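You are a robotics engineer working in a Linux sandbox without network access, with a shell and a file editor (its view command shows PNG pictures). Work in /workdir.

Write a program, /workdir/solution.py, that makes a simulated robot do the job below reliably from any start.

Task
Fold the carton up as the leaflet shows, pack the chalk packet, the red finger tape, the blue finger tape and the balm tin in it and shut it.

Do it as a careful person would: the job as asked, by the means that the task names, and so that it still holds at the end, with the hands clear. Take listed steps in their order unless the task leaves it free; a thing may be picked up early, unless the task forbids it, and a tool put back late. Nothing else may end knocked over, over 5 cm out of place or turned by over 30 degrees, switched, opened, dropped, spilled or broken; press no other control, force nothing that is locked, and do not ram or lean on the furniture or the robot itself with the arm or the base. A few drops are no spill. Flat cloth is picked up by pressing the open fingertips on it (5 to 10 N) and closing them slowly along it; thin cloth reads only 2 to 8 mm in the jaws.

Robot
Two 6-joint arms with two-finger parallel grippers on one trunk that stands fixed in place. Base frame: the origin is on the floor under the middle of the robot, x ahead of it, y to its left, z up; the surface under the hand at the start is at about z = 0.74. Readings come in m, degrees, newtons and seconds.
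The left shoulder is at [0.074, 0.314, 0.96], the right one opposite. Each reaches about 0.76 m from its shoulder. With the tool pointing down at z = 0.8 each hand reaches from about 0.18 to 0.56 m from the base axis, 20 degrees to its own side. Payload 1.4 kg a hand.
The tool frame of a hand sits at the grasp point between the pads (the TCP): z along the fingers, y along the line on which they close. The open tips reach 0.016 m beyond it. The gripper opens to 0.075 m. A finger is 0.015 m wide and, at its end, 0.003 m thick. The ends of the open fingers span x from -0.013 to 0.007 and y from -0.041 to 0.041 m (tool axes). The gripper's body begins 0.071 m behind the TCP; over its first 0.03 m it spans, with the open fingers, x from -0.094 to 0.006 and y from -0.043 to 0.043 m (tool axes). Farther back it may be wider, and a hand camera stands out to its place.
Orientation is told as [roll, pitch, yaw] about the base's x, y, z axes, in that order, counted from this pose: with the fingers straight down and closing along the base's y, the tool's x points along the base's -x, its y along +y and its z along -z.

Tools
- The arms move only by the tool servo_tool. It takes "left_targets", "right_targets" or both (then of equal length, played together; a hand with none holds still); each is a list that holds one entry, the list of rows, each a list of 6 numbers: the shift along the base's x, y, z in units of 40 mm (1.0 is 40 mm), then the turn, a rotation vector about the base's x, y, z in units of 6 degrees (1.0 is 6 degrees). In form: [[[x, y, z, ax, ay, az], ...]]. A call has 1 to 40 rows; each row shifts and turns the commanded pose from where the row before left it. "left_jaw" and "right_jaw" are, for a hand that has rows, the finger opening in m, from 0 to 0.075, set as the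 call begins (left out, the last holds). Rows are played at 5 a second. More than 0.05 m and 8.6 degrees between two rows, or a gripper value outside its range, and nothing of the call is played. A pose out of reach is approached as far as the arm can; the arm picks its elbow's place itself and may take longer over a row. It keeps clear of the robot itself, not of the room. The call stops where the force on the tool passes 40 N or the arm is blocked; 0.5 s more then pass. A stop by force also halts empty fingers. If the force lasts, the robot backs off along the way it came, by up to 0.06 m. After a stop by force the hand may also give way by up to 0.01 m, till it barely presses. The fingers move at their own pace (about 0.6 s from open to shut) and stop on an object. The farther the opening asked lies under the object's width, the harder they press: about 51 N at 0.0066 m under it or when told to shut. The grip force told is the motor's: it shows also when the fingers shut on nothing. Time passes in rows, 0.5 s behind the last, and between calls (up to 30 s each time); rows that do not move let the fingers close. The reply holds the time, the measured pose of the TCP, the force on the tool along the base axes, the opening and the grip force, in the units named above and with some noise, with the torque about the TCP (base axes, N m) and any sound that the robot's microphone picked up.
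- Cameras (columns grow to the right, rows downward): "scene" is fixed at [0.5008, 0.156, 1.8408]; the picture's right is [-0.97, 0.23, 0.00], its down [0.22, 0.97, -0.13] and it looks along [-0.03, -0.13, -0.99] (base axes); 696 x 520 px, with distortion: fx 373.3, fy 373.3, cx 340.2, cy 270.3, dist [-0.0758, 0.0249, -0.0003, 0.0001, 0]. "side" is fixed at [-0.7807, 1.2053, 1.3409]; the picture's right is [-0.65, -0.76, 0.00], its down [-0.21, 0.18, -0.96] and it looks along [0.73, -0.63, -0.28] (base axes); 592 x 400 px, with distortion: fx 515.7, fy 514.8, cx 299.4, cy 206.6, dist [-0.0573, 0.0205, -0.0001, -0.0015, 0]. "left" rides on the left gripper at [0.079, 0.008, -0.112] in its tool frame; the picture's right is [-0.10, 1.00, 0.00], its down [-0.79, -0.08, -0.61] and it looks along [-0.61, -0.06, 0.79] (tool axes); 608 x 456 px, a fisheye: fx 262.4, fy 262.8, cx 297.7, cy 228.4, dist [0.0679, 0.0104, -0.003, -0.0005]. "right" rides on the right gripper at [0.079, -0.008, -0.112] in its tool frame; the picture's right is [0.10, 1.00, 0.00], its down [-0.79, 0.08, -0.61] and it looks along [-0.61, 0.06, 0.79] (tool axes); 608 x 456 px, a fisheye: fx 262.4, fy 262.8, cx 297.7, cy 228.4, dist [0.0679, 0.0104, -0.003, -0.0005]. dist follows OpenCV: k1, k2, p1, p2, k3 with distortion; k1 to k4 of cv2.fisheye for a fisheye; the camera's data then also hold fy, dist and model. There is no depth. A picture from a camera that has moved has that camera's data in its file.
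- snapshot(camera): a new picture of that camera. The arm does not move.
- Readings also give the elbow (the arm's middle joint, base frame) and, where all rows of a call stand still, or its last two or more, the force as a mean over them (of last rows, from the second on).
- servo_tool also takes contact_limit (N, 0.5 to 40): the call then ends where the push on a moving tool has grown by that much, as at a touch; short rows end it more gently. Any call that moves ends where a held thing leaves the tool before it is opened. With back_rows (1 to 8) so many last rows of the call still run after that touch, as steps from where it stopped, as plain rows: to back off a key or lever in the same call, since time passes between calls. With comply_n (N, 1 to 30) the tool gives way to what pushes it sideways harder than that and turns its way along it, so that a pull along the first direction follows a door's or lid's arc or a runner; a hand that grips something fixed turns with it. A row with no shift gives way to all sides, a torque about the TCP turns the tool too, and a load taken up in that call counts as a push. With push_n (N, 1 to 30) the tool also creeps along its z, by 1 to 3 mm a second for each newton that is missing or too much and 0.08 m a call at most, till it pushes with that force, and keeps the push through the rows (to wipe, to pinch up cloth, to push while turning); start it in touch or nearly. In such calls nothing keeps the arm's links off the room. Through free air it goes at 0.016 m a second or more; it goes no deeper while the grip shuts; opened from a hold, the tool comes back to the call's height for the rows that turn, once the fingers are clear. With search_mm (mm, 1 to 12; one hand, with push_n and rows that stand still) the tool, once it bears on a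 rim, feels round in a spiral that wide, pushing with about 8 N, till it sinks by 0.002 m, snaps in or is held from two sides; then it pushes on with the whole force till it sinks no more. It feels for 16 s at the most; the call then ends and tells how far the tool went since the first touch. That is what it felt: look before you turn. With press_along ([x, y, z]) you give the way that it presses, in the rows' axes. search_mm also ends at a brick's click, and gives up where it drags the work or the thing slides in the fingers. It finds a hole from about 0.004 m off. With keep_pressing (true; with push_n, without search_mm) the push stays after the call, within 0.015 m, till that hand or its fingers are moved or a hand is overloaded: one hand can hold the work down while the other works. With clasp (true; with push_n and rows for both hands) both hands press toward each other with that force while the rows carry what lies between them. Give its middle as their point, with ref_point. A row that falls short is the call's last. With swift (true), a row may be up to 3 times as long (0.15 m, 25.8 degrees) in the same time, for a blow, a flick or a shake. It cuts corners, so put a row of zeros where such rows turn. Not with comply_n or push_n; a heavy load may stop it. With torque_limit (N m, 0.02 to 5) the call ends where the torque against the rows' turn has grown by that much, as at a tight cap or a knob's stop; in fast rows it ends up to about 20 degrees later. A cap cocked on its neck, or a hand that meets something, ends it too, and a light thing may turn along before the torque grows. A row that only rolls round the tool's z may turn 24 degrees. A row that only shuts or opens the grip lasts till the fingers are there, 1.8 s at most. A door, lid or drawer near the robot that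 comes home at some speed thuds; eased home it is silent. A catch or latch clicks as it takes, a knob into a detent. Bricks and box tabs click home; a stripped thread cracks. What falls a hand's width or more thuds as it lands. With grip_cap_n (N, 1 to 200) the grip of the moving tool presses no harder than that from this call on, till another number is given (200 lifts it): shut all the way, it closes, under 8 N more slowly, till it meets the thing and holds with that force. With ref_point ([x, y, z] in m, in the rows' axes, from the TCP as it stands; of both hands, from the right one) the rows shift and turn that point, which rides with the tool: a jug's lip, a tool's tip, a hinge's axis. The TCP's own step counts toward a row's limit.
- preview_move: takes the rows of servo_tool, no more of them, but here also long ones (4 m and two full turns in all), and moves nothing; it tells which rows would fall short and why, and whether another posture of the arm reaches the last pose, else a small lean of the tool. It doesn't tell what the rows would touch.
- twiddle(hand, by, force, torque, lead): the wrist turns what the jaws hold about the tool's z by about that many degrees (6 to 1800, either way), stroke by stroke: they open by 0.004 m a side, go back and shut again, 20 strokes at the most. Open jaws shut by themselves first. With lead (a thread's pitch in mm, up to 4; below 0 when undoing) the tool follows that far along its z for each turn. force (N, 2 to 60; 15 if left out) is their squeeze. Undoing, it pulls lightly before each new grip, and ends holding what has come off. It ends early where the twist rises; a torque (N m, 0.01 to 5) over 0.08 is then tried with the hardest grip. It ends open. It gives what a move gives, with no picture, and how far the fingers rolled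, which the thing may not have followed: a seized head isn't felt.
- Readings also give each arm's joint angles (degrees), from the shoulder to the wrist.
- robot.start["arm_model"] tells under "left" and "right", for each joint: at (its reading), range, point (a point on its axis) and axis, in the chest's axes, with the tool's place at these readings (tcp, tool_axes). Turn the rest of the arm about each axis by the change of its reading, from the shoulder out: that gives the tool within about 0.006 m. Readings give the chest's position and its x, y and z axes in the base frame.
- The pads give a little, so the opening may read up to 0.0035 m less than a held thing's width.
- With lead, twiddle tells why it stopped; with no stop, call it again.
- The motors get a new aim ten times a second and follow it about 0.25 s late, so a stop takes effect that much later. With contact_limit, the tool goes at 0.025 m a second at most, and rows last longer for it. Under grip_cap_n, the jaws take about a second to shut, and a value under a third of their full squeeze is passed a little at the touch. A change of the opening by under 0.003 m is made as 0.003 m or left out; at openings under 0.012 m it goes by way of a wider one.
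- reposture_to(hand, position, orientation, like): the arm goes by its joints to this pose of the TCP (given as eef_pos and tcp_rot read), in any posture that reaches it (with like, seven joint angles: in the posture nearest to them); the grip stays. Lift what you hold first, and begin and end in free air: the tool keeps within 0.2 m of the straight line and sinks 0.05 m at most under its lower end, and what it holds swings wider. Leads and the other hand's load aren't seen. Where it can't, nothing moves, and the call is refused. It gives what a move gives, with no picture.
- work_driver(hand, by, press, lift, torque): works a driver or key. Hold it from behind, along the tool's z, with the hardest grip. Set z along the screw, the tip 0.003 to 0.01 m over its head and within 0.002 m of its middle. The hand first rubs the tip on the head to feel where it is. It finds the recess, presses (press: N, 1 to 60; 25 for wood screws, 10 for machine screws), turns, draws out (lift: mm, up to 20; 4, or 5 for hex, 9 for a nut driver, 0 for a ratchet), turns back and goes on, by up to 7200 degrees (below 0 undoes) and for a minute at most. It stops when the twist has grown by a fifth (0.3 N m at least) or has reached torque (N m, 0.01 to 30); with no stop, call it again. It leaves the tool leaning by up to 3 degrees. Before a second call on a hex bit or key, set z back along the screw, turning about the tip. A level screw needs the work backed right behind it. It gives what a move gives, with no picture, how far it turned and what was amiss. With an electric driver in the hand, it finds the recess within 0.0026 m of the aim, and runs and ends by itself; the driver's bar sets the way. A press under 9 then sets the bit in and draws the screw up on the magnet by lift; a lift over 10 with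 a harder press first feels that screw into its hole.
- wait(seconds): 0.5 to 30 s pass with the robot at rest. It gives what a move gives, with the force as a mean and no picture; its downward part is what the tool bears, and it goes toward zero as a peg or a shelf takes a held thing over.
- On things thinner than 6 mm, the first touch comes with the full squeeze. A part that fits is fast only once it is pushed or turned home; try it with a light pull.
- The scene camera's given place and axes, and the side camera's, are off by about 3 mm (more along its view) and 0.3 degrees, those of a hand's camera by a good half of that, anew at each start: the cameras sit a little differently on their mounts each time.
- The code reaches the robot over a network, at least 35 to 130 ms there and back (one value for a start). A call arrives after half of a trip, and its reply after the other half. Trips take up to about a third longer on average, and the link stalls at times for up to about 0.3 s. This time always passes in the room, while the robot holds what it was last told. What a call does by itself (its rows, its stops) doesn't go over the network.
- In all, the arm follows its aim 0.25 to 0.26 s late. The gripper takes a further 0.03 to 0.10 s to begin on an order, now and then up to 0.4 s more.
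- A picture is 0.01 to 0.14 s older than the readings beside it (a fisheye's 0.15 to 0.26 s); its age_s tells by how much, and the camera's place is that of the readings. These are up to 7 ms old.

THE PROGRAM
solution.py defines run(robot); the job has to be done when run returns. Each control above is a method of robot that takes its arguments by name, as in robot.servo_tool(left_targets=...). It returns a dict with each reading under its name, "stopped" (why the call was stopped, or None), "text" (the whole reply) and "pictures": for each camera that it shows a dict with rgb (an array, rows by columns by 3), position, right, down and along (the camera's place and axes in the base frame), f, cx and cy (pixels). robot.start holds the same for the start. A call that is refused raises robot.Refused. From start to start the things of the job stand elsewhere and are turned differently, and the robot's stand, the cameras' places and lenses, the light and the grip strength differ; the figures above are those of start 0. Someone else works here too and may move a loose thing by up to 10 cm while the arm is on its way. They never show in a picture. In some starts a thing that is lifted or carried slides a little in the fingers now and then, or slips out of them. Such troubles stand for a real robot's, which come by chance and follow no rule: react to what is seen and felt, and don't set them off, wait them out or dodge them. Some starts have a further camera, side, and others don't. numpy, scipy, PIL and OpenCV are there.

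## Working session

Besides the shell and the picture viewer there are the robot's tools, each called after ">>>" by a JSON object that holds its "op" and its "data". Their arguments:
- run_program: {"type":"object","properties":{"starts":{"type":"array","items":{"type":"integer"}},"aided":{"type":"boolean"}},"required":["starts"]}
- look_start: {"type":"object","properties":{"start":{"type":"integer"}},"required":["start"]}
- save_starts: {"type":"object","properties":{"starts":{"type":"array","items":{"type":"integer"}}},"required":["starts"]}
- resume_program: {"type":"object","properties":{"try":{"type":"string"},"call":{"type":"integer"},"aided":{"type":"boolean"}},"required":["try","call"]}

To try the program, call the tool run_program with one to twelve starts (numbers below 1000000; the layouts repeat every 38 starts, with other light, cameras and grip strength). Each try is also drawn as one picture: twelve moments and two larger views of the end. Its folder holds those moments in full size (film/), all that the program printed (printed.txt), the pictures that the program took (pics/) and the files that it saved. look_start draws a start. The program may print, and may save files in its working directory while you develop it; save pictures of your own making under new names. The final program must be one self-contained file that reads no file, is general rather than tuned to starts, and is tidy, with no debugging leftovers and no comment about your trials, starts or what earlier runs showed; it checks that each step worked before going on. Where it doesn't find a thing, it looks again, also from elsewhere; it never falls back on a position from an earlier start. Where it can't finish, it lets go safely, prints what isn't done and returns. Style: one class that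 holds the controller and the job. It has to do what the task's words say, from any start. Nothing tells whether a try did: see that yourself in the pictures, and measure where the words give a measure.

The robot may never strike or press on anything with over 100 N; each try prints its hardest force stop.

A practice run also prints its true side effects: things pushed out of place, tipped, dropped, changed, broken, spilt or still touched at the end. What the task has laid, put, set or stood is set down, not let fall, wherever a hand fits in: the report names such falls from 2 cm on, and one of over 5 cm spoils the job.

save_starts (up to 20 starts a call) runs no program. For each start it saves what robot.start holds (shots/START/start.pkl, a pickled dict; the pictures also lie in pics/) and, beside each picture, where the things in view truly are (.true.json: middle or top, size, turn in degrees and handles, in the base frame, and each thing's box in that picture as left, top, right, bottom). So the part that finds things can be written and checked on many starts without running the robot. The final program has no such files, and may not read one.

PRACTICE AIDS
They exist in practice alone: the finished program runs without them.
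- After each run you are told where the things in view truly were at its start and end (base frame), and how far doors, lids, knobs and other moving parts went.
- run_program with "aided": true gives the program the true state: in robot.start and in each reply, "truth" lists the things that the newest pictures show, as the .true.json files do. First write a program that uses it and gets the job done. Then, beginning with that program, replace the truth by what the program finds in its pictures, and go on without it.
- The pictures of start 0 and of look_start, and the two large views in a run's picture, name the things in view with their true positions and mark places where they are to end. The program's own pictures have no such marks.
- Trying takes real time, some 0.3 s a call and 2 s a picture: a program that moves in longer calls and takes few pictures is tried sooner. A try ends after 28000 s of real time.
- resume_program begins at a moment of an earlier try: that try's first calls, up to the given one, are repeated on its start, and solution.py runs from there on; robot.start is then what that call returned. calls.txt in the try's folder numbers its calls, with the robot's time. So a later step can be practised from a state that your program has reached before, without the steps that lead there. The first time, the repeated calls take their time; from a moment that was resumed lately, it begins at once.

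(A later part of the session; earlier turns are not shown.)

```bash
cd /workdir && cat src/a_head.py src/a_shape.py src/b_class.py
```

```text
"""Folds a flat mailer carton, packs four small things into it and shuts it."""
import re
from collections import defaultdict, namedtuple
from types import SimpleNamespace

import cv2
import numpy as np
from scipy.optimize import least_squares
from scipy.spatial.transform import Rotation

HANDS = ("left", "right")
X, Y, UP = np.eye(3)
DEGREE = np.pi / 180
TABLE = 0.74
TIP = np.array([0, 0, 0.016])          # the fingertips, in the tool frame
JAW = 0.075                            # the widest opening
DOWN = np.diag([-1.0, 1.0, -1.0])      # the tool's axes at roll = pitch = yaw = 0

# The arms: which of the told joints move, and how these give way.
JOINTS = [0, 1, 3, 4, 5, 6]
STIFFNESS = np.array([80.0, 80, 80, 10, 10, 10])               # N m / rad
FRICTION = np.radians([0.4, 1.35, 1.2, 1.05, 0.8, 0.58])       # lag behind the command
FLEX = np.radians([0.12, 0.08, 0.15, 0.55, 0.55, 0.55])        # unread bend per N m
GRIPPER_CORNERS = np.array([[-0.044, 0.075, -0.09], [-0.044, -0.075, -0.09], [0.1, 0, -0.12]])
CHEST_FRONT, CHEST_MARGIN = 0.15, 0.01
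LINK_MASS = np.array([1.3, 1.0, 0.45, 0.4, 0.7])
# Likely size of an arm's errors: joint zeros, sag, base shift and tilt, link lengths, tool.
ARM_ERROR = np.r_[np.radians([2] * 6), np.radians([0.1, 0.2, 0.5, 0.5]), [0.004] * 3,
                  np.radians([0.4] * 2), [0.006] * 2, [0.002] * 3]

# A point of a path: the tool's `spot` is `at` a place, the tool has the axes `turn`
# and pushes there with `force`.
Way = namedtuple("Way", "at turn force spot", defaults=(np.zeros(3), TIP))


class Fault(Exception):
    """A step did not go as planned."""


def sin(degrees):
    return np.sin(np.radians(degrees))


def cos(degrees):
    return np.cos(np.radians(degrees))


def unit(vector):
    return np.asarray(vector, float) / np.linalg.norm(vector)


def spin(vector):
    """The rotation matrix of a rotation vector."""
    return Rotation.from_rotvec(vector).as_matrix()


def about(axis, degrees):
    return spin(unit(axis) * np.radians(degrees))


def between(a, b):
    """The rotation vector that turns the axes a into the axes b."""
    return Rotation.from_matrix(b @ a.T).as_rotvec()


def square(matrix):
    """The nearest rotation matrix."""
    u, _, v = np.linalg.svd(matrix)
    return u @ v


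def tool_axes(fingers, camera_side):
    """Tool axes from the way the fingers point and the side that the camera is on."""
    z = unit(fingers)
    x = unit(camera_side - z * (z @ camera_side))
    return np.stack([x, np.cross(z, x), z], 1)

# The blank, as it lies flat: x runs across it, y toward the lid, from the middle of the base.
# A panel hangs on its parent by a crease that lies `crease` metres `outward` from that middle.
Panel = namedtuple("Panel", "parent outward crease width outline")
CARD = 0.003
SIDES = {"right": 1, "left": -1}


def strip(start, end, half_width, half_end=None):
    half_end = half_end or half_width
    return [(-half_width, start), (half_width, start), (half_end, end), (-half_end, end)]


def blank():
    panels = {
        "base": Panel(None, Y, 0, 0, strip(-0.0815, 0.0815, 0.0965)),
        "front wall": Panel("base", -Y, 0.0815, 0.0492, strip(-0.0815, -0.1307, 0.0965)),
        "wall top": Panel("front wall", -Y, 0.1307, 0.0067, strip(-0.1307, -0.1374, 0.094)),
        "inner wall": Panel("wall top", -Y, 0.1374, 0.0466, strip(-0.1374, -0.1845, 0.094, 0.091)),
        "back wall": Panel("base", Y, 0.0815, 0.049, strip(0.0815, 0.1304, 0.0965)),
        "lid": Panel("back wall", Y, 0.1304, 0.153, strip(0.1304, 0.2835, 0.092)),
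        "flap": Panel("lid", Y, 0.2835, 0.0415, strip(0.2835, 0.325, 0.087, 0.076))}
    for name, sign in SIDES.items():
        side = f"{name} side"
        for part, panel in {
            side: Panel("base", sign * X, 0.0965, 0.0492, [
                (0.0965, -0.078), (0.1457, -0.078), (0.1457, 0.078), (0.0965, 0.078)]),
            f"{name} front ear": Panel(side, -Y, 0.078, 0.0595, [
                (0.0985, -0.078), (0.1445, -0.078), (0.143, -0.1165), (0.1325, -0.1375), (0.0985, -0.1375)]),
            f"{name} back ear": Panel(side, Y, 0.078, 0.0565, [
                (0.0985, 0.078), (0.1445, 0.078), (0.143, 0.118), (0.1325, 0.1345), (0.0985, 0.1345)]),
            f"{name} wing": Panel("lid", sign * X, 0.092, 0.0407, [
                (0.092, 0.136), (0.107, 0.144), (0.121, 0.16), (0.1327, 0.181), (0.1327, 0.261), (0.092, 0.276)]),
        }.items():
            panels[part] = panel._replace(outline=[(sign * x, y) for x, y in panel.outline])
    return panels


def prism(outline, low, high):
    return np.array([(x, y, z) for z in (low, high) for x, y in outline])


def faces(outline):
    """The ten planes (normal, offset) that bound a piece of card; some may repeat."""
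    corners = prism(outline, 0, 0)[:len(outline)]
    normals = np.cross(np.roll(corners, -1, 0) - corners, UP)
    normals *= np.sign(((corners - corners.mean(0)) * normals).sum(1))[:, None]
    normals /= np.linalg.norm(normals, axis=1)[:, None]
    planes = np.c_[normals, (normals * corners).sum(1)]
    return np.vstack([np.r_[UP, CARD], np.r_[-UP, 0], np.resize(planes, (6, 4))])


def rims(panels, spacing=0.004):
    """Points along both rims of every panel: rows of place, direction and the panel's number."""
    rows = []
    for number, panel in enumerate(panels.values()):
        for a, b in zip(np.array(panel.outline), np.roll(panel.outline, -1, 0)):
            count = int(np.linalg.norm(b - a) / spacing)
            rows += [[*(a + (b - a) * (k + 0.5) / count), z, *unit(b - a), 0, number]
                     for k in range(count) for z in (0, CARD)]
    return np.array(rows)


PANELS = blank()
PARTS = list(PANELS)
FACES = np.array([faces(panel.outline) for panel in PANELS.values()])
RIMS = rims(PANELS)


def hangs_on(part, other):
    return part == other or part is not None and hangs_on(PANELS[part].parent, other)


CARRIES = np.array([[hangs_on(part, other) for other in PARTS] for part in PARTS])


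def panel_frames(place, folds):
    """The turns and shifts that take the panels from the flat blank to where they are."""
    turns, shifts = [about(UP, place[2])], [np.r_[place[:2], TABLE]]
    for part in PARTS[1:]:
        panel = PANELS[part]
        turn, shift = turns[PARTS.index(panel.parent)], shifts[PARTS.index(panel.parent)]
        fold = about(np.cross(panel.outward, UP), folds[part])
        pivot = panel.outward * panel.crease + UP * CARD / 2
        turns.append(turn @ fold)
        shifts.append(shift + turn @ (pivot - fold @ pivot))
    return np.array(turns), np.array(shifts)


def first_hit(eye, targets, turns, shifts):
    """The number of the panel that the eye sees in the direction of each target, or -1."""
    normals = np.einsum("pij,pfj->pfi", turns, FACES[..., :3])
    gap = FACES[..., 3] + np.einsum("pfi,pi->pf", normals, shifts - eye)
    rate = (normals.reshape(-1, 3) @ (targets - eye).T).reshape(*gap.shape, -1)
    reach = gap[..., None] / np.where(rate == 0, 1e-12, rate)
    enter, leave = np.where(rate < 0, reach, 0).max(1), np.where(rate >= 0, reach, np.inf).min(1)
    enter[enter >= leave] = np.inf
    return np.where(np.isfinite(enter.min(0)), enter.argmin(0), -1)


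def project(view, points):
    """Pixels of points in the base frame."""
    x, y, z = np.moveaxis((points - view.eye) @ view.axes, -1, 0)
    k = view.dist
    if view.fisheye:
        radius = np.hypot(x, y) + 1e-12
        angle = np.arctan2(radius, z)
        scale = angle * np.polyval([*k[::-1], 1], np.minimum(angle, 1.5) ** 2) / radius
        flat = x * scale, y * scale
    else:
        x, y = np.clip([x, y] / np.maximum(z, 1e-3), -2, 2)
        r2 = x * x + y * y
        scale = np.polyval([k[4], k[1], k[0], 1], r2)
        flat = (x * scale + 2 * k[2] * x * y + k[3] * (r2 + 2 * x * x),
                y * scale + 2 * k[3] * x * y + k[2] * (r2 + 2 * y * y))
    return np.stack(flat, -1) * view.focal + view.centre


def read(view, pixels):
    """Redness, blueness and brightness, against the table's, at a 2-D array of pixels."""
    return np.moveaxis(cv2.remap(view.colour, pixels.astype(np.float32), None, cv2.INTER_LINEAR,
                                 borderValue=(0, 0, -9)), -1, 0)


def ramp(value, zero, one):
    return np.clip((value - zero) / (one - zero), 0, 1)


def warmth(colour):
    """0 on the table, 1 on card."""
    return (colour[0] - colour[1]) / 0.39


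def likeness(colour, kind):
    """How much, from 0 to 1, colours look like a kind of surface."""
    red, blue, bright = colour
    if kind == "ground":
        return np.maximum(likeness(colour, "table"), likeness(colour, "card"))
    return ramp(bright, -1.7, -1.4) * {
        "table": lambda: ramp(abs(red), 0.11, 0.07) * ramp(abs(blue), 0.11, 0.07),
        "card": lambda: ramp(warmth(colour), 0.45, 0.7) * ramp(blue + 0.15 * red, 0.05, 0.01),
        "white": lambda: ramp(abs(red - 0.16), 0.1, 0.06) * ramp(blue, 0, 0.04) * ramp(bright, -0.7, -0.45),
        "blue": lambda: ramp(blue - red, 0.17, 0.33),
        "red": lambda: ramp(red, 0.3, 0.5) * ramp(blue + 0.15 * red, 0.01, 0.05),
        "green": lambda: ramp(red, -0.1, -0.2) * ramp(blue, -0.02, -0.07),
    }[kind]()


def match(view, solids, around, centre, span, headings, cell, height=0.0):
    """Where on the table, within span of centre, the view best shows coloured convex solids.

    The solids are (kind, corners), later ones hiding earlier ones, and stand on the kind `around`.
    Returns the score, from 0 to 1, and the place (x, y, heading).
    """
    level = TABLE + height
    middle = np.r_[centre[:2], level]
    shadows = []
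    for heading in headings:
        corners = [np.r_[centre[:2], TABLE] + solid @ about(UP, heading).T - view.eye for _, solid in solids]
        shadows.append([(view.eye + part * ((level - view.eye[2]) / part[:, 2:]) - middle)[:, :2] / cell
                        for part in corners])
    band = max(2, round(0.008 / cell))
    half = np.ceil(np.abs(np.vstack(sum(shadows, []))).max(0)).astype(int) + band + 1
    room = np.ceil(np.ones(2) * span / cell).astype(int)
    grid = np.stack(np.meshgrid(*[np.arange(-n, n + 1) * cell for n in half + room], 0), -1)[:, :, 0]
    colour = read(view, project(view, middle + grid))
    kinds = list(dict.fromkeys([around] + [kind for kind, _ in solids]))
    maps = [likeness(colour, kind).astype(np.float32) for kind in kinds]
    best = 0, np.r_[centre[:2], headings[0]]
    for heading, shadow in zip(headings, shadows):
        labels = np.zeros(2 * half[::-1] + 1, np.uint8)
        for (kind, _), outline in zip(solids, shadow):
            hull = cv2.convexHull(np.round((outline + half) * 16).astype(np.int32))
            cv2.fillConvexPoly(labels, hull, kinds.index(kind), shift=4)
        near = cv2.dilate(labels, np.ones((2 * band + 1,) * 2)) > 0
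        masks = [((labels == number) & near).astype(np.float32) for number in range(len(kinds))]
        score = np.prod([cv2.matchTemplate(seen, mask / max(1, mask.sum()), cv2.TM_CCORR).clip(0)
                         for seen, mask in zip(maps, masks)], 0) ** (1 / len(kinds))
        _, top, _, where = cv2.minMaxLoc(score)
        if top > best[0]:
            best = top, np.r_[centre[:2] + (where - room) * cell, heading]
    return best


def seek_rims(view, turns, shifts, reach, parts=PARTS):
    """Find the picture's edges within `reach` pixels of those rims of the parts that should show."""
    rims = RIMS[np.isin(RIMS[:, 6], [PARTS.index(part) for part in parts])]
    owner = rims[:, 6].astype(int)
    points = np.einsum("nij,nj->ni", turns[owner], rims[:, :3]) + shifts[owner]
    along = np.einsum("nij,nj->ni", turns[owner], rims[:, 3:6])
    across = np.cross(points - view.eye, along)
    across /= np.linalg.norm(across, axis=1)[:, None] + 1e-12
    hits = np.array([first_hit(view.eye, points + across * step, turns, shifts) for step in (-3e-4, 3e-4)])
    # Card that faces up is brighter than card that stands; against the table its colour tells.
    facing = turns[:, 2, 2] * np.sign(((view.eye - shifts) * turns[:, :, 2]).sum(1))
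    shade, outer = np.diff(np.maximum(facing, 0)[hits], axis=0)[0], (hits < 0).any(0)
    sign = np.where(outer, np.sign(hits[1] - hits[0]), np.sign(shade))
    keep = (hits == owner).any(0) & (outer | (abs(shade) > 0.4))
    if not keep.any():
        return None
    owner, points, along, outer = owner[keep], points[keep], along[keep], outer[keep]
    across = (across * sign[:, None])[keep]
    pixels = project(view, points)
    normal, tangent = ((project(view, points + 1e-4 * way) - pixels) * 1e4 for way in (across, along))
    scale, length = np.linalg.norm(normal, axis=1), np.linalg.norm(tangent, axis=1) + 1e-9
    steps = np.arange(-reach - 3, reach + 3.1, 0.5)
    line = pixels[:, None] + steps[:, None] * (normal / scale[:, None])[:, None]
    colour = np.mean([read(view, line + k * (tangent / length[:, None])[:, None]) for k in (-1.5, 0, 1.5)], 0)
    card, table = likeness(colour, "card"), likeness(colour, "table")
    signal = np.where(outer[:, None], warmth(colour) / 0.5, colour[2] / 0.2)
    slope = signal[:, 9:-3] - signal[:, 3:-9]
    strength = slope * card[:, 12:] * np.where(outer[:, None], table, card)[:, :-12]
    rows, best = np.arange(len(points)), strength.argmax(1)
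    before, top, after = (slope[rows, np.clip(best + k, 0, slope.shape[1] - 1)] for k in (-1, 0, 1))
    fine = np.clip(0.5 * (after - before) / np.maximum(2 * top - before - after, 1e-6), -1, 1)
    return SimpleNamespace(
        owner=owner, points=points, across=across, scale=scale, pixels=pixels,
        offset=steps[6:-6][best] + fine / 2, found=ramp(strength[rows, best], 0.3, 0.9),
        clear=np.maximum(card, table)[:, [0, -1]].min(1), weight=np.minimum(1, length / scale * 1.3))

class CartonPacker:
    """The controller and the job."""

    def __init__(self, robot):
        self.robot, self.now = robot, robot.start
        self.arms = {hand: self.make_arm(hand) for hand in HANDS}
        self.table_colour = defaultdict(lambda: np.float32([-0.16, -0.07, 4.7]))
        self.lost = set()       # hands whose commanded pose the robot has changed by itself
        for hand in HANDS:
            self.take_over(hand)
```

```bash
cd /workdir && cat src/c_arm.py src/d_see.py
```

```text
    # ------------------------------------------------------------------ the arms

    def make_arm(self, hand):
        start = self.robot.start
        model = start["arm_model"][hand]
        origin, chest = np.array(start["chest position"]), np.array(start["chest axes"]).T
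        return SimpleNamespace(
            zero=np.radians(model["at"])[JOINTS], limits=np.radians(model["range"])[JOINTS],
            points=np.array(model["point"])[JOINTS] @ chest.T + origin,
            axes=np.array([unit(chest @ model["axis"][j]) for j in JOINTS]),
            tcp=chest @ model["tcp"] + origin, turn=square(chest @ np.array(model["tool_axes"]).T),
            error=np.zeros(len(ARM_ERROR)), mount=np.zeros(3))

    def chain(self, hand, q):
        """By the told model: TCP, tool axes, Jacobian, and the joints' places and axes."""
        arm = self.arms[hand]
        turn, shift, points, axes = np.eye(3), np.zeros(3), [], []
        for point, axis, step in zip(arm.points, arm.axes, spin(arm.axes * (q - arm.zero)[:, None])):
            points.append(turn @ point + shift)
            axes.append(turn @ axis)
            shift = shift + turn @ (point - step @ point)
            turn = turn @ step
        tcp, points, axes = turn @ arm.tcp + shift, np.array(points), np.array(axes)
        return tcp, turn @ arm.turn, np.vstack([np.cross(axes, tcp - points).T, axes.T]), points, axes

    def true_pose(self, hand, q, error=None):
        """Where the tool truly is when the joints read q."""
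        e = self.arms[hand].error if error is None else error
        tcp, turn, _, points, axes = self.chain(hand, q)
        centres = np.vstack([(points[1:4] + points[2:5]) / 2, points[4], tcp + turn @ [-0.044, 0, -0.1]])
        mass = np.cumsum(LINK_MASS[::-1])[::-1]
        moment = np.cumsum((centres * LINK_MASS[:, None])[::-1], 0)[::-1] - mass[:, None] * points[1:]
        weight = (axes[1:] * np.cross(moment, -9.81 * UP)).sum(1)[:4] - [9, 5, 0.5, 0]
        tcp, turn, _, points, _ = self.chain(hand, q + e[:6] + np.r_[0, e[6:10] * weight, 0])
        tcp = tcp + e[15:17] @ (points[2:4] - points[1:3]) + turn @ e[17:20]
        tilt = spin(np.r_[e[13:15], 0])
        return points[0] + tilt @ (tcp - points[0]) + e[10:13], tilt @ turn

    def solve(self, hand, tcp, turn, q):
        """The joint readings near q that truly give this pose, or None if it is out of reach."""
        limits = self.arms[hand].limits
        for _ in range(50):
            here, axes = self.true_pose(hand, q)
            miss = np.r_[tcp - here, 0.2 * between(axes, turn)]
            if np.linalg.norm(miss) < 2e-4:
                return q
            jacobian = self.chain(hand, q)[2] * np.repeat([1, 0.2], 3)[:, None]
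            step = np.linalg.solve(jacobian.T @ jacobian + 1e-5 * np.eye(6), jacobian.T @ miss)
            q = np.clip(q + step * min(1, 0.4 / np.abs(step).max()), limits[:, 0] + 0.05, limits[:, 1] - 0.05)
        return None

    def posture(self, hand, way):
        """The usual, elbow-up joint angles for a point of a path, or None."""
        foot = self.arms[hand].points[0]
        heading = np.arctan2(way.at[1] - foot[1], way.at[0] - foot[0])
        first = self.arms[hand].axes[0, 2] * heading
        return self.solve(hand, way.at - way.turn @ way.spot, way.turn,
                          np.r_[first, np.radians([30, 100, 30, 90, 0])])

    def comfortable(self, hand, ways):
        """Whether the arm can follow the ways, clear of its limits and of the robot itself."""
        arm, q, rows = self.arms[hand], self.posture(hand, ways[0]), []
        tcp, turn = self.chain(hand, arm.command)[:2]
        for way in ways:
            q = None if q is None else self.solve(hand, way.at - way.turn @ way.spot, way.turn, q)
            if q is None or q[2] < np.radians(45):
                return False
            command = q + way.force @ self.lever(hand, q, way.spot) * (1 / STIFFNESS + FLEX)
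            to, axes = self.chain(hand, command)[:2]
            to = to - CHEST_MARGIN * X * (to[0] < 0.35)
            if (np.minimum(command - arm.limits[:, 0], arm.limits[:, 1] - command).min() < np.radians(4)
                    or (to + GRIPPER_CORNERS @ axes.T)[:, 0].min() < CHEST_FRONT):
                return False
            rows.append(np.r_[(to - tcp) / 0.04, np.degrees(between(turn, axes)) / 6].tolist())
            tcp, turn = to, axes
        return "would fall" not in self.call("preview_move", **{hand + "_targets": [rows]})["text"]

    def choose(self, hand, plans):
        """The first of the plans (each a list of ways) that suits the arm."""
        for ways in plans:
            if self.comfortable(hand, ways):
                return ways
        raise Fault(f"the {hand} hand cannot reach the work")

    def joints(self, hand):
        """The joint readings, sharpened by the finer reading of the tool's pose."""
        q = np.radians(self.now[hand + "_joint angles"])[JOINTS]
        tcp, turn, jacobian, _, _ = self.chain(hand, q)
        read = Rotation.from_euler("xyz", self.now[hand + "_tcp_rot"], degrees=True).as_matrix() @ DOWN
        miss = np.r_[self.now[hand + "_eef_pos"] - tcp, between(turn, read)]
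        return q + np.clip(0.5 * np.linalg.lstsq(jacobian, miss, rcond=1e-2)[0], -0.002, 0.002)

    def load(self, hand):
        """The joint torques that go into pushing on something."""
        arm = self.arms[hand]
        return STIFFNESS * (arm.command - self.joints(hand) - FRICTION * arm.heading)

    def pose(self, hand):
        return self.true_pose(hand, self.joints(hand) - FLEX * self.load(hand))

    def place_of(self, hand, spot=TIP):
        tcp, turn = self.pose(hand)
        return tcp + turn @ spot

    def lever(self, hand, q, spot):
        """The Jacobian of a spot of the tool."""
        _, turn, jacobian, _, _ = self.chain(hand, q)
        return jacobian[:3] + np.cross(jacobian[3:].T, turn @ spot).T

    def push(self, hand, spot=TIP):
        """The force with which the spot pushes, told mostly by the joints with least friction."""
        weight = 1 / (FRICTION * STIFFNESS)
        lever = self.lever(hand, self.joints(hand), spot)
        return np.linalg.lstsq(lever.T * weight[:, None], self.load(hand) * weight, rcond=None)[0]

    def aim(self, hand, spot=TIP):
        """The last point of the hand's path."""
        tcp, turn = self.true_pose(hand, self.arms[hand].goal)
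        return Way(tcp + turn @ spot, turn, self.arms[hand].force, spot)

    def width(self, hand):
        return self.now[hand + "_width"]

    def call(self, control, **arguments):
        reply = getattr(self.robot, control)(**arguments)
        if "left_eef_pos" in reply:
            self.now = reply
        return reply

    def take_over(self, hand):
        """Plan on from where the arm reads, as the robot does after a stop."""
        arm = self.arms[hand]
        arm.goal = arm.command = self.joints(hand)
        arm.heading, arm.force, arm.spot = np.zeros(6), np.zeros(3), TIP

    def line(self, hand, ways, step, degrees):
        """Rows (joints, force, spot) along straight lines through the ways."""
        q, last, rows = self.arms[hand].goal, self.aim(hand, ways[0].spot), []
        for way in ways:
            turn = between(last.turn, way.turn)
            count = int(np.ceil(max(np.linalg.norm(way.at - last.at) / step, 1e-3,
                                    np.degrees(np.linalg.norm(turn)) / degrees,
                                    np.linalg.norm(way.force - last.force) / 3)))
            for part in np.arange(1, count + 1) / count:
                at, force, spot = (last[k] + part * (way[k] - last[k]) for k in (0, 2, 3))
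                axes = spin(turn * part) @ last.turn
                q = self.solve(hand, at - axes @ spot, axes, q)
                if q is None:
                    raise Fault(f"the {hand} hand cannot reach {at.round(3)}")
                rows.append(np.r_[q, force, spot])
            last = way
        return rows

    def move(self, paths, step=0.02, degrees=5, jaws=None, cap=None):
        """Move one hand or both along their ways, by at most `step` and `degrees` a row."""
        self.play({hand: self.line(hand, [ways] if isinstance(ways, Way) else ways, step, degrees)
                   for hand, ways in paths.items()}, jaws, cap)

    def grip(self, hand, opening, cap=None, rows=5):
        arm = self.arms[hand]
        self.play({hand: [np.r_[arm.goal, arm.force, arm.spot]] * rows}, {hand: opening}, cap, ease=False)

    def play(self, plans, jaws=None, cap=None, ease=True):
        """Play planned rows; the command leads them by what friction and the push will take."""
        commands, ends = {}, {}
        longest = max(len(plan) for plan in plans.values())
        ramp = np.arange(longest + 3 if ease and longest > 1 else longest)
        pace = np.minimum(1, np.minimum((ramp + 1) / 2.5, (len(ramp) - ramp) / 4)) if ease else ramp * 0 + 1
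        for hand, plan in plans.items():
            arm = self.arms[hand]
            plan = np.array([np.r_[arm.goal, arm.force, arm.spot]] + list(plan))
            along = np.cumsum(pace) / pace.sum() * (len(plan) - 1)
            plan = np.stack([np.interp(along, np.arange(len(plan)), column) for column in plan.T], 1)
            goal, heading, commands[hand] = arm.goal, arm.heading, []
            for q, force, spot in zip(plan[:, :6], plan[:, 6:9], plan[:, 9:]):
                heading, goal = np.clip(heading + (q - goal) / np.radians(0.15), -1, 1), q
                command = q + FRICTION * heading + force @ self.lever(hand, q, spot) * (1 / STIFFNESS + FLEX)
                commands[hand].append(np.clip(command, arm.limits[:, 0] + 0.02, arm.limits[:, 1] - 0.02))
            ends[hand] = dict(goal=goal, heading=heading, force=force, spot=spot)
        extras = {hand + "_jaw": float(np.clip(opening, 0, JAW)) for hand, opening in (jaws or {}).items()}
        self.send(commands, dict(extras, grip_cap_n=cap) if cap else extras)
        for hand, end in ends.items():
            vars(self.arms[hand]).update(end)

    def rows(self, hand, commands):
        """The rows of servo_tool that lead through these commanded joint angles."""
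        poses = [self.chain(hand, q)[:2] for q in [self.arms[hand].command, *commands]]
        return np.array([np.r_[(b[0] - a[0]) / 0.04, np.degrees(between(a[1], b[1])) / 6]
                         for a, b in zip(poses, poses[1:])])

    def send(self, commands, extras):
        """Send commanded joint angles to the robot, as many at a time as it takes."""
        hands = list(commands)
        todo = np.array(list(commands.values()))
        while todo.shape[1]:
            rows = np.array([self.rows(hand, part) for hand, part in zip(hands, todo)])
            size = np.maximum(np.linalg.norm(rows[..., :3], axis=2) / 1.2, np.linalg.norm(rows[..., 3:], axis=2) / 1.4)
            split = size.max(0).astype(int) + 1
            count = np.searchsorted(np.cumsum(split), 40, side="right")
            rows = np.repeat(rows[:, :count] / split[:count, None], split[:count], axis=1)
            order = {hand + "_targets": [part.tolist()] for hand, part in zip(hands, rows)}
            if np.abs(rows).max() > 1e-6 and "would fall" in self.call("preview_move", **order)["text"]:
                raise Fault("a move would fall short")
            stopped = self.call("servo_tool", **order, **extras)["stopped"]
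            if not stopped:
                for hand, part in zip(hands, todo):
                    self.arms[hand].command = part[count - 1]
                todo = todo[:, count:]
                continue
            if "held thing left" not in stopped:
                self.lost |= set(HANDS)
                raise Fault(stopped)
            # Card that slides between the fingers stops both arms where they are: carry on from there.
            todo = todo[:, np.searchsorted(np.cumsum(split), int(re.search(r"row (\d+)", stopped)[1])):]
            todo = np.array([todo[hands.index(hand)] if hand in hands else
                             np.tile(self.arms[hand].command, (todo.shape[1], 1)) for hand in HANDS])
            hands = list(HANDS)
            for hand in HANDS:
                self.arms[hand].command = self.joints(hand)

    def find_command(self, hand):
        """After a stop, tell the robot anew, in free air, which pose the hand is commanded to."""
        tcp, turn = self.chain(hand, self.arms[hand].command)[:2]
        angles = Rotation.from_matrix(turn @ DOWN.T).as_euler("xyz", degrees=True)
        self.call("reposture_to", hand=hand, position=tcp.tolist(), orientation=angles.tolist(),
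                  like=list(self.now[hand + "_joint angles"]))
        self.lost.discard(hand)

    def lead(self, hand, steps, force, most, slack=0.006):
        """Push something along the steps, (way, direction), with whatever force it turns out to take."""
        for way, direction in steps:
            for _ in range(4):
                self.move({hand: way._replace(force=way.force + force * direction)}, step=0.01)
                lag = (way.at - self.place_of(hand, way.spot)) @ direction
                give = (direction @ self.lever(hand, self.arms[hand].goal, way.spot)) ** 2 @ (1 / STIFFNESS + FLEX)
                spent, force = force == most, np.clip(force + 0.7 * lag / give, 0, most)
                if lag < slack or spent:
                    break
        return force
    # ------------------------------------------------------------------ seeing

    def view(self, camera, picture=None):
        """A picture, with its colours taken against the table's and the camera's true place."""
        picture = picture or self.call("snapshot", camera=camera)["pictures"][camera]
        light = np.log(cv2.GaussianBlur(picture["rgb"].astype(np.float32), (0, 0), 0.7) + 2)
        colour = np.dstack([light[..., 0] - light[..., 1], light[..., 2] - light[..., 1], light.mean(2)])
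        table = colour[(colour[..., 0] < -0.1) & (colour[..., 1] < 0.04) & (colour[..., 2] > 4)]
        if len(table) > 3000:
            self.table_colour[camera] = np.median(table, 0)
        view = SimpleNamespace(
            colour=colour - self.table_colour[camera], eye=np.array(picture["position"], float),
            axes=square(np.array([picture[way] for way in ("right", "down", "along")]).T),
            focal=np.array([picture["f"], picture.get("fy", picture["f"])]),
            centre=np.array([picture["cx"], picture["cy"]]),
            dist=picture.get("dist", [0] * 5), fisheye=picture.get("model") == "fisheye")
        if camera in HANDS:
            read_tcp, read_turn = self.chain(camera, self.joints(camera))[:2]
            tcp, turn = self.pose(camera)
            view.eye = tcp + turn @ (read_turn.T @ (view.eye - read_tcp) + self.arms[camera].mount)
            view.axes = turn @ read_turn.T @ view.axes
        return view

    def fit(self, view, place, folds, doubt, reaches, parts=PARTS):
        """Shift the camera, the carton and its folds till the rims of the parts lie on the picture's edges.

        `doubt` tells how far each may be off: the camera's place and axes, the carton's place and
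        heading, the folds. Returns the new place and folds, and the rims as last seen.
        """
        sigma = np.repeat(doubt * np.array([1, DEGREE, 1, DEGREE, DEGREE]), [3, 3, 2, 1, len(PARTS)])
        moved, seen = np.zeros(len(sigma)), None
        for reach in reaches:
            turns, shifts = panel_frames(place, folds)
            seen = seek_rims(view, turns, shifts, reach, parts)
            if seen is None:
                break
            axes = np.einsum("pij,pj->pi", turns, [np.cross(panel.outward, UP) for panel in PANELS.values()])
            pivots = shifts + np.einsum("pij,pj->pi", turns, [
                panel.outward * panel.crease + UP * CARD / 2 for panel in PANELS.values()])
            swing = (np.cross(seen.points[:, None] - pivots, seen.across[:, None]) * axes).sum(2)
            swing[:, 0] = 0
            jacobian = seen.scale[:, None] * sigma * np.c_[
                -seen.across, -np.cross(seen.points - view.eye, seen.across), seen.across[:, :2],
                np.cross(seen.points - shifts[0], seen.across)[:, 2], swing * CARRIES[seen.owner]]
            step, trust = np.zeros(len(sigma)), seen.found * seen.weight
            for spread in reach / 2, reach / 3, reach / 5, reach / 5:
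                weight = trust / (1 + ((seen.offset - jacobian @ step) / spread) ** 2) ** 2 / 2
                step = np.linalg.solve(jacobian.T @ (jacobian * weight[:, None]) + np.eye(len(sigma)),
                                       jacobian.T @ (weight * seen.offset) - moved)
            seen.agree = trust * (abs(seen.offset - jacobian @ step) < 1.2)
            moved, step = moved + step, step * sigma
            view.eye, view.axes = view.eye + step[:3], spin(step[3:6]) @ view.axes
            place = place + step[6:9] / [1, 1, DEGREE]
            folds = {part: folds[part] + change / DEGREE for part, change in zip(PARTS, step[9:])}
        return place, folds, seen

    def find_fold(self, view, place, folds, part, low, high):
        """The angle between low and high at which the part's rims agree best with the picture."""
        def score(angle):
            seen = seek_rims(view, *panel_frames(place, {**folds, part: angle}), 1.5, [part])
            return seen.weight @ (seen.found - 0.4 * seen.clear) if seen else 0
        angles = np.arange(low, high + 1, 2.0)
        scores = np.array([score(angle) for angle in angles])
        return angles[scores.argmax()], scores.max()
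```

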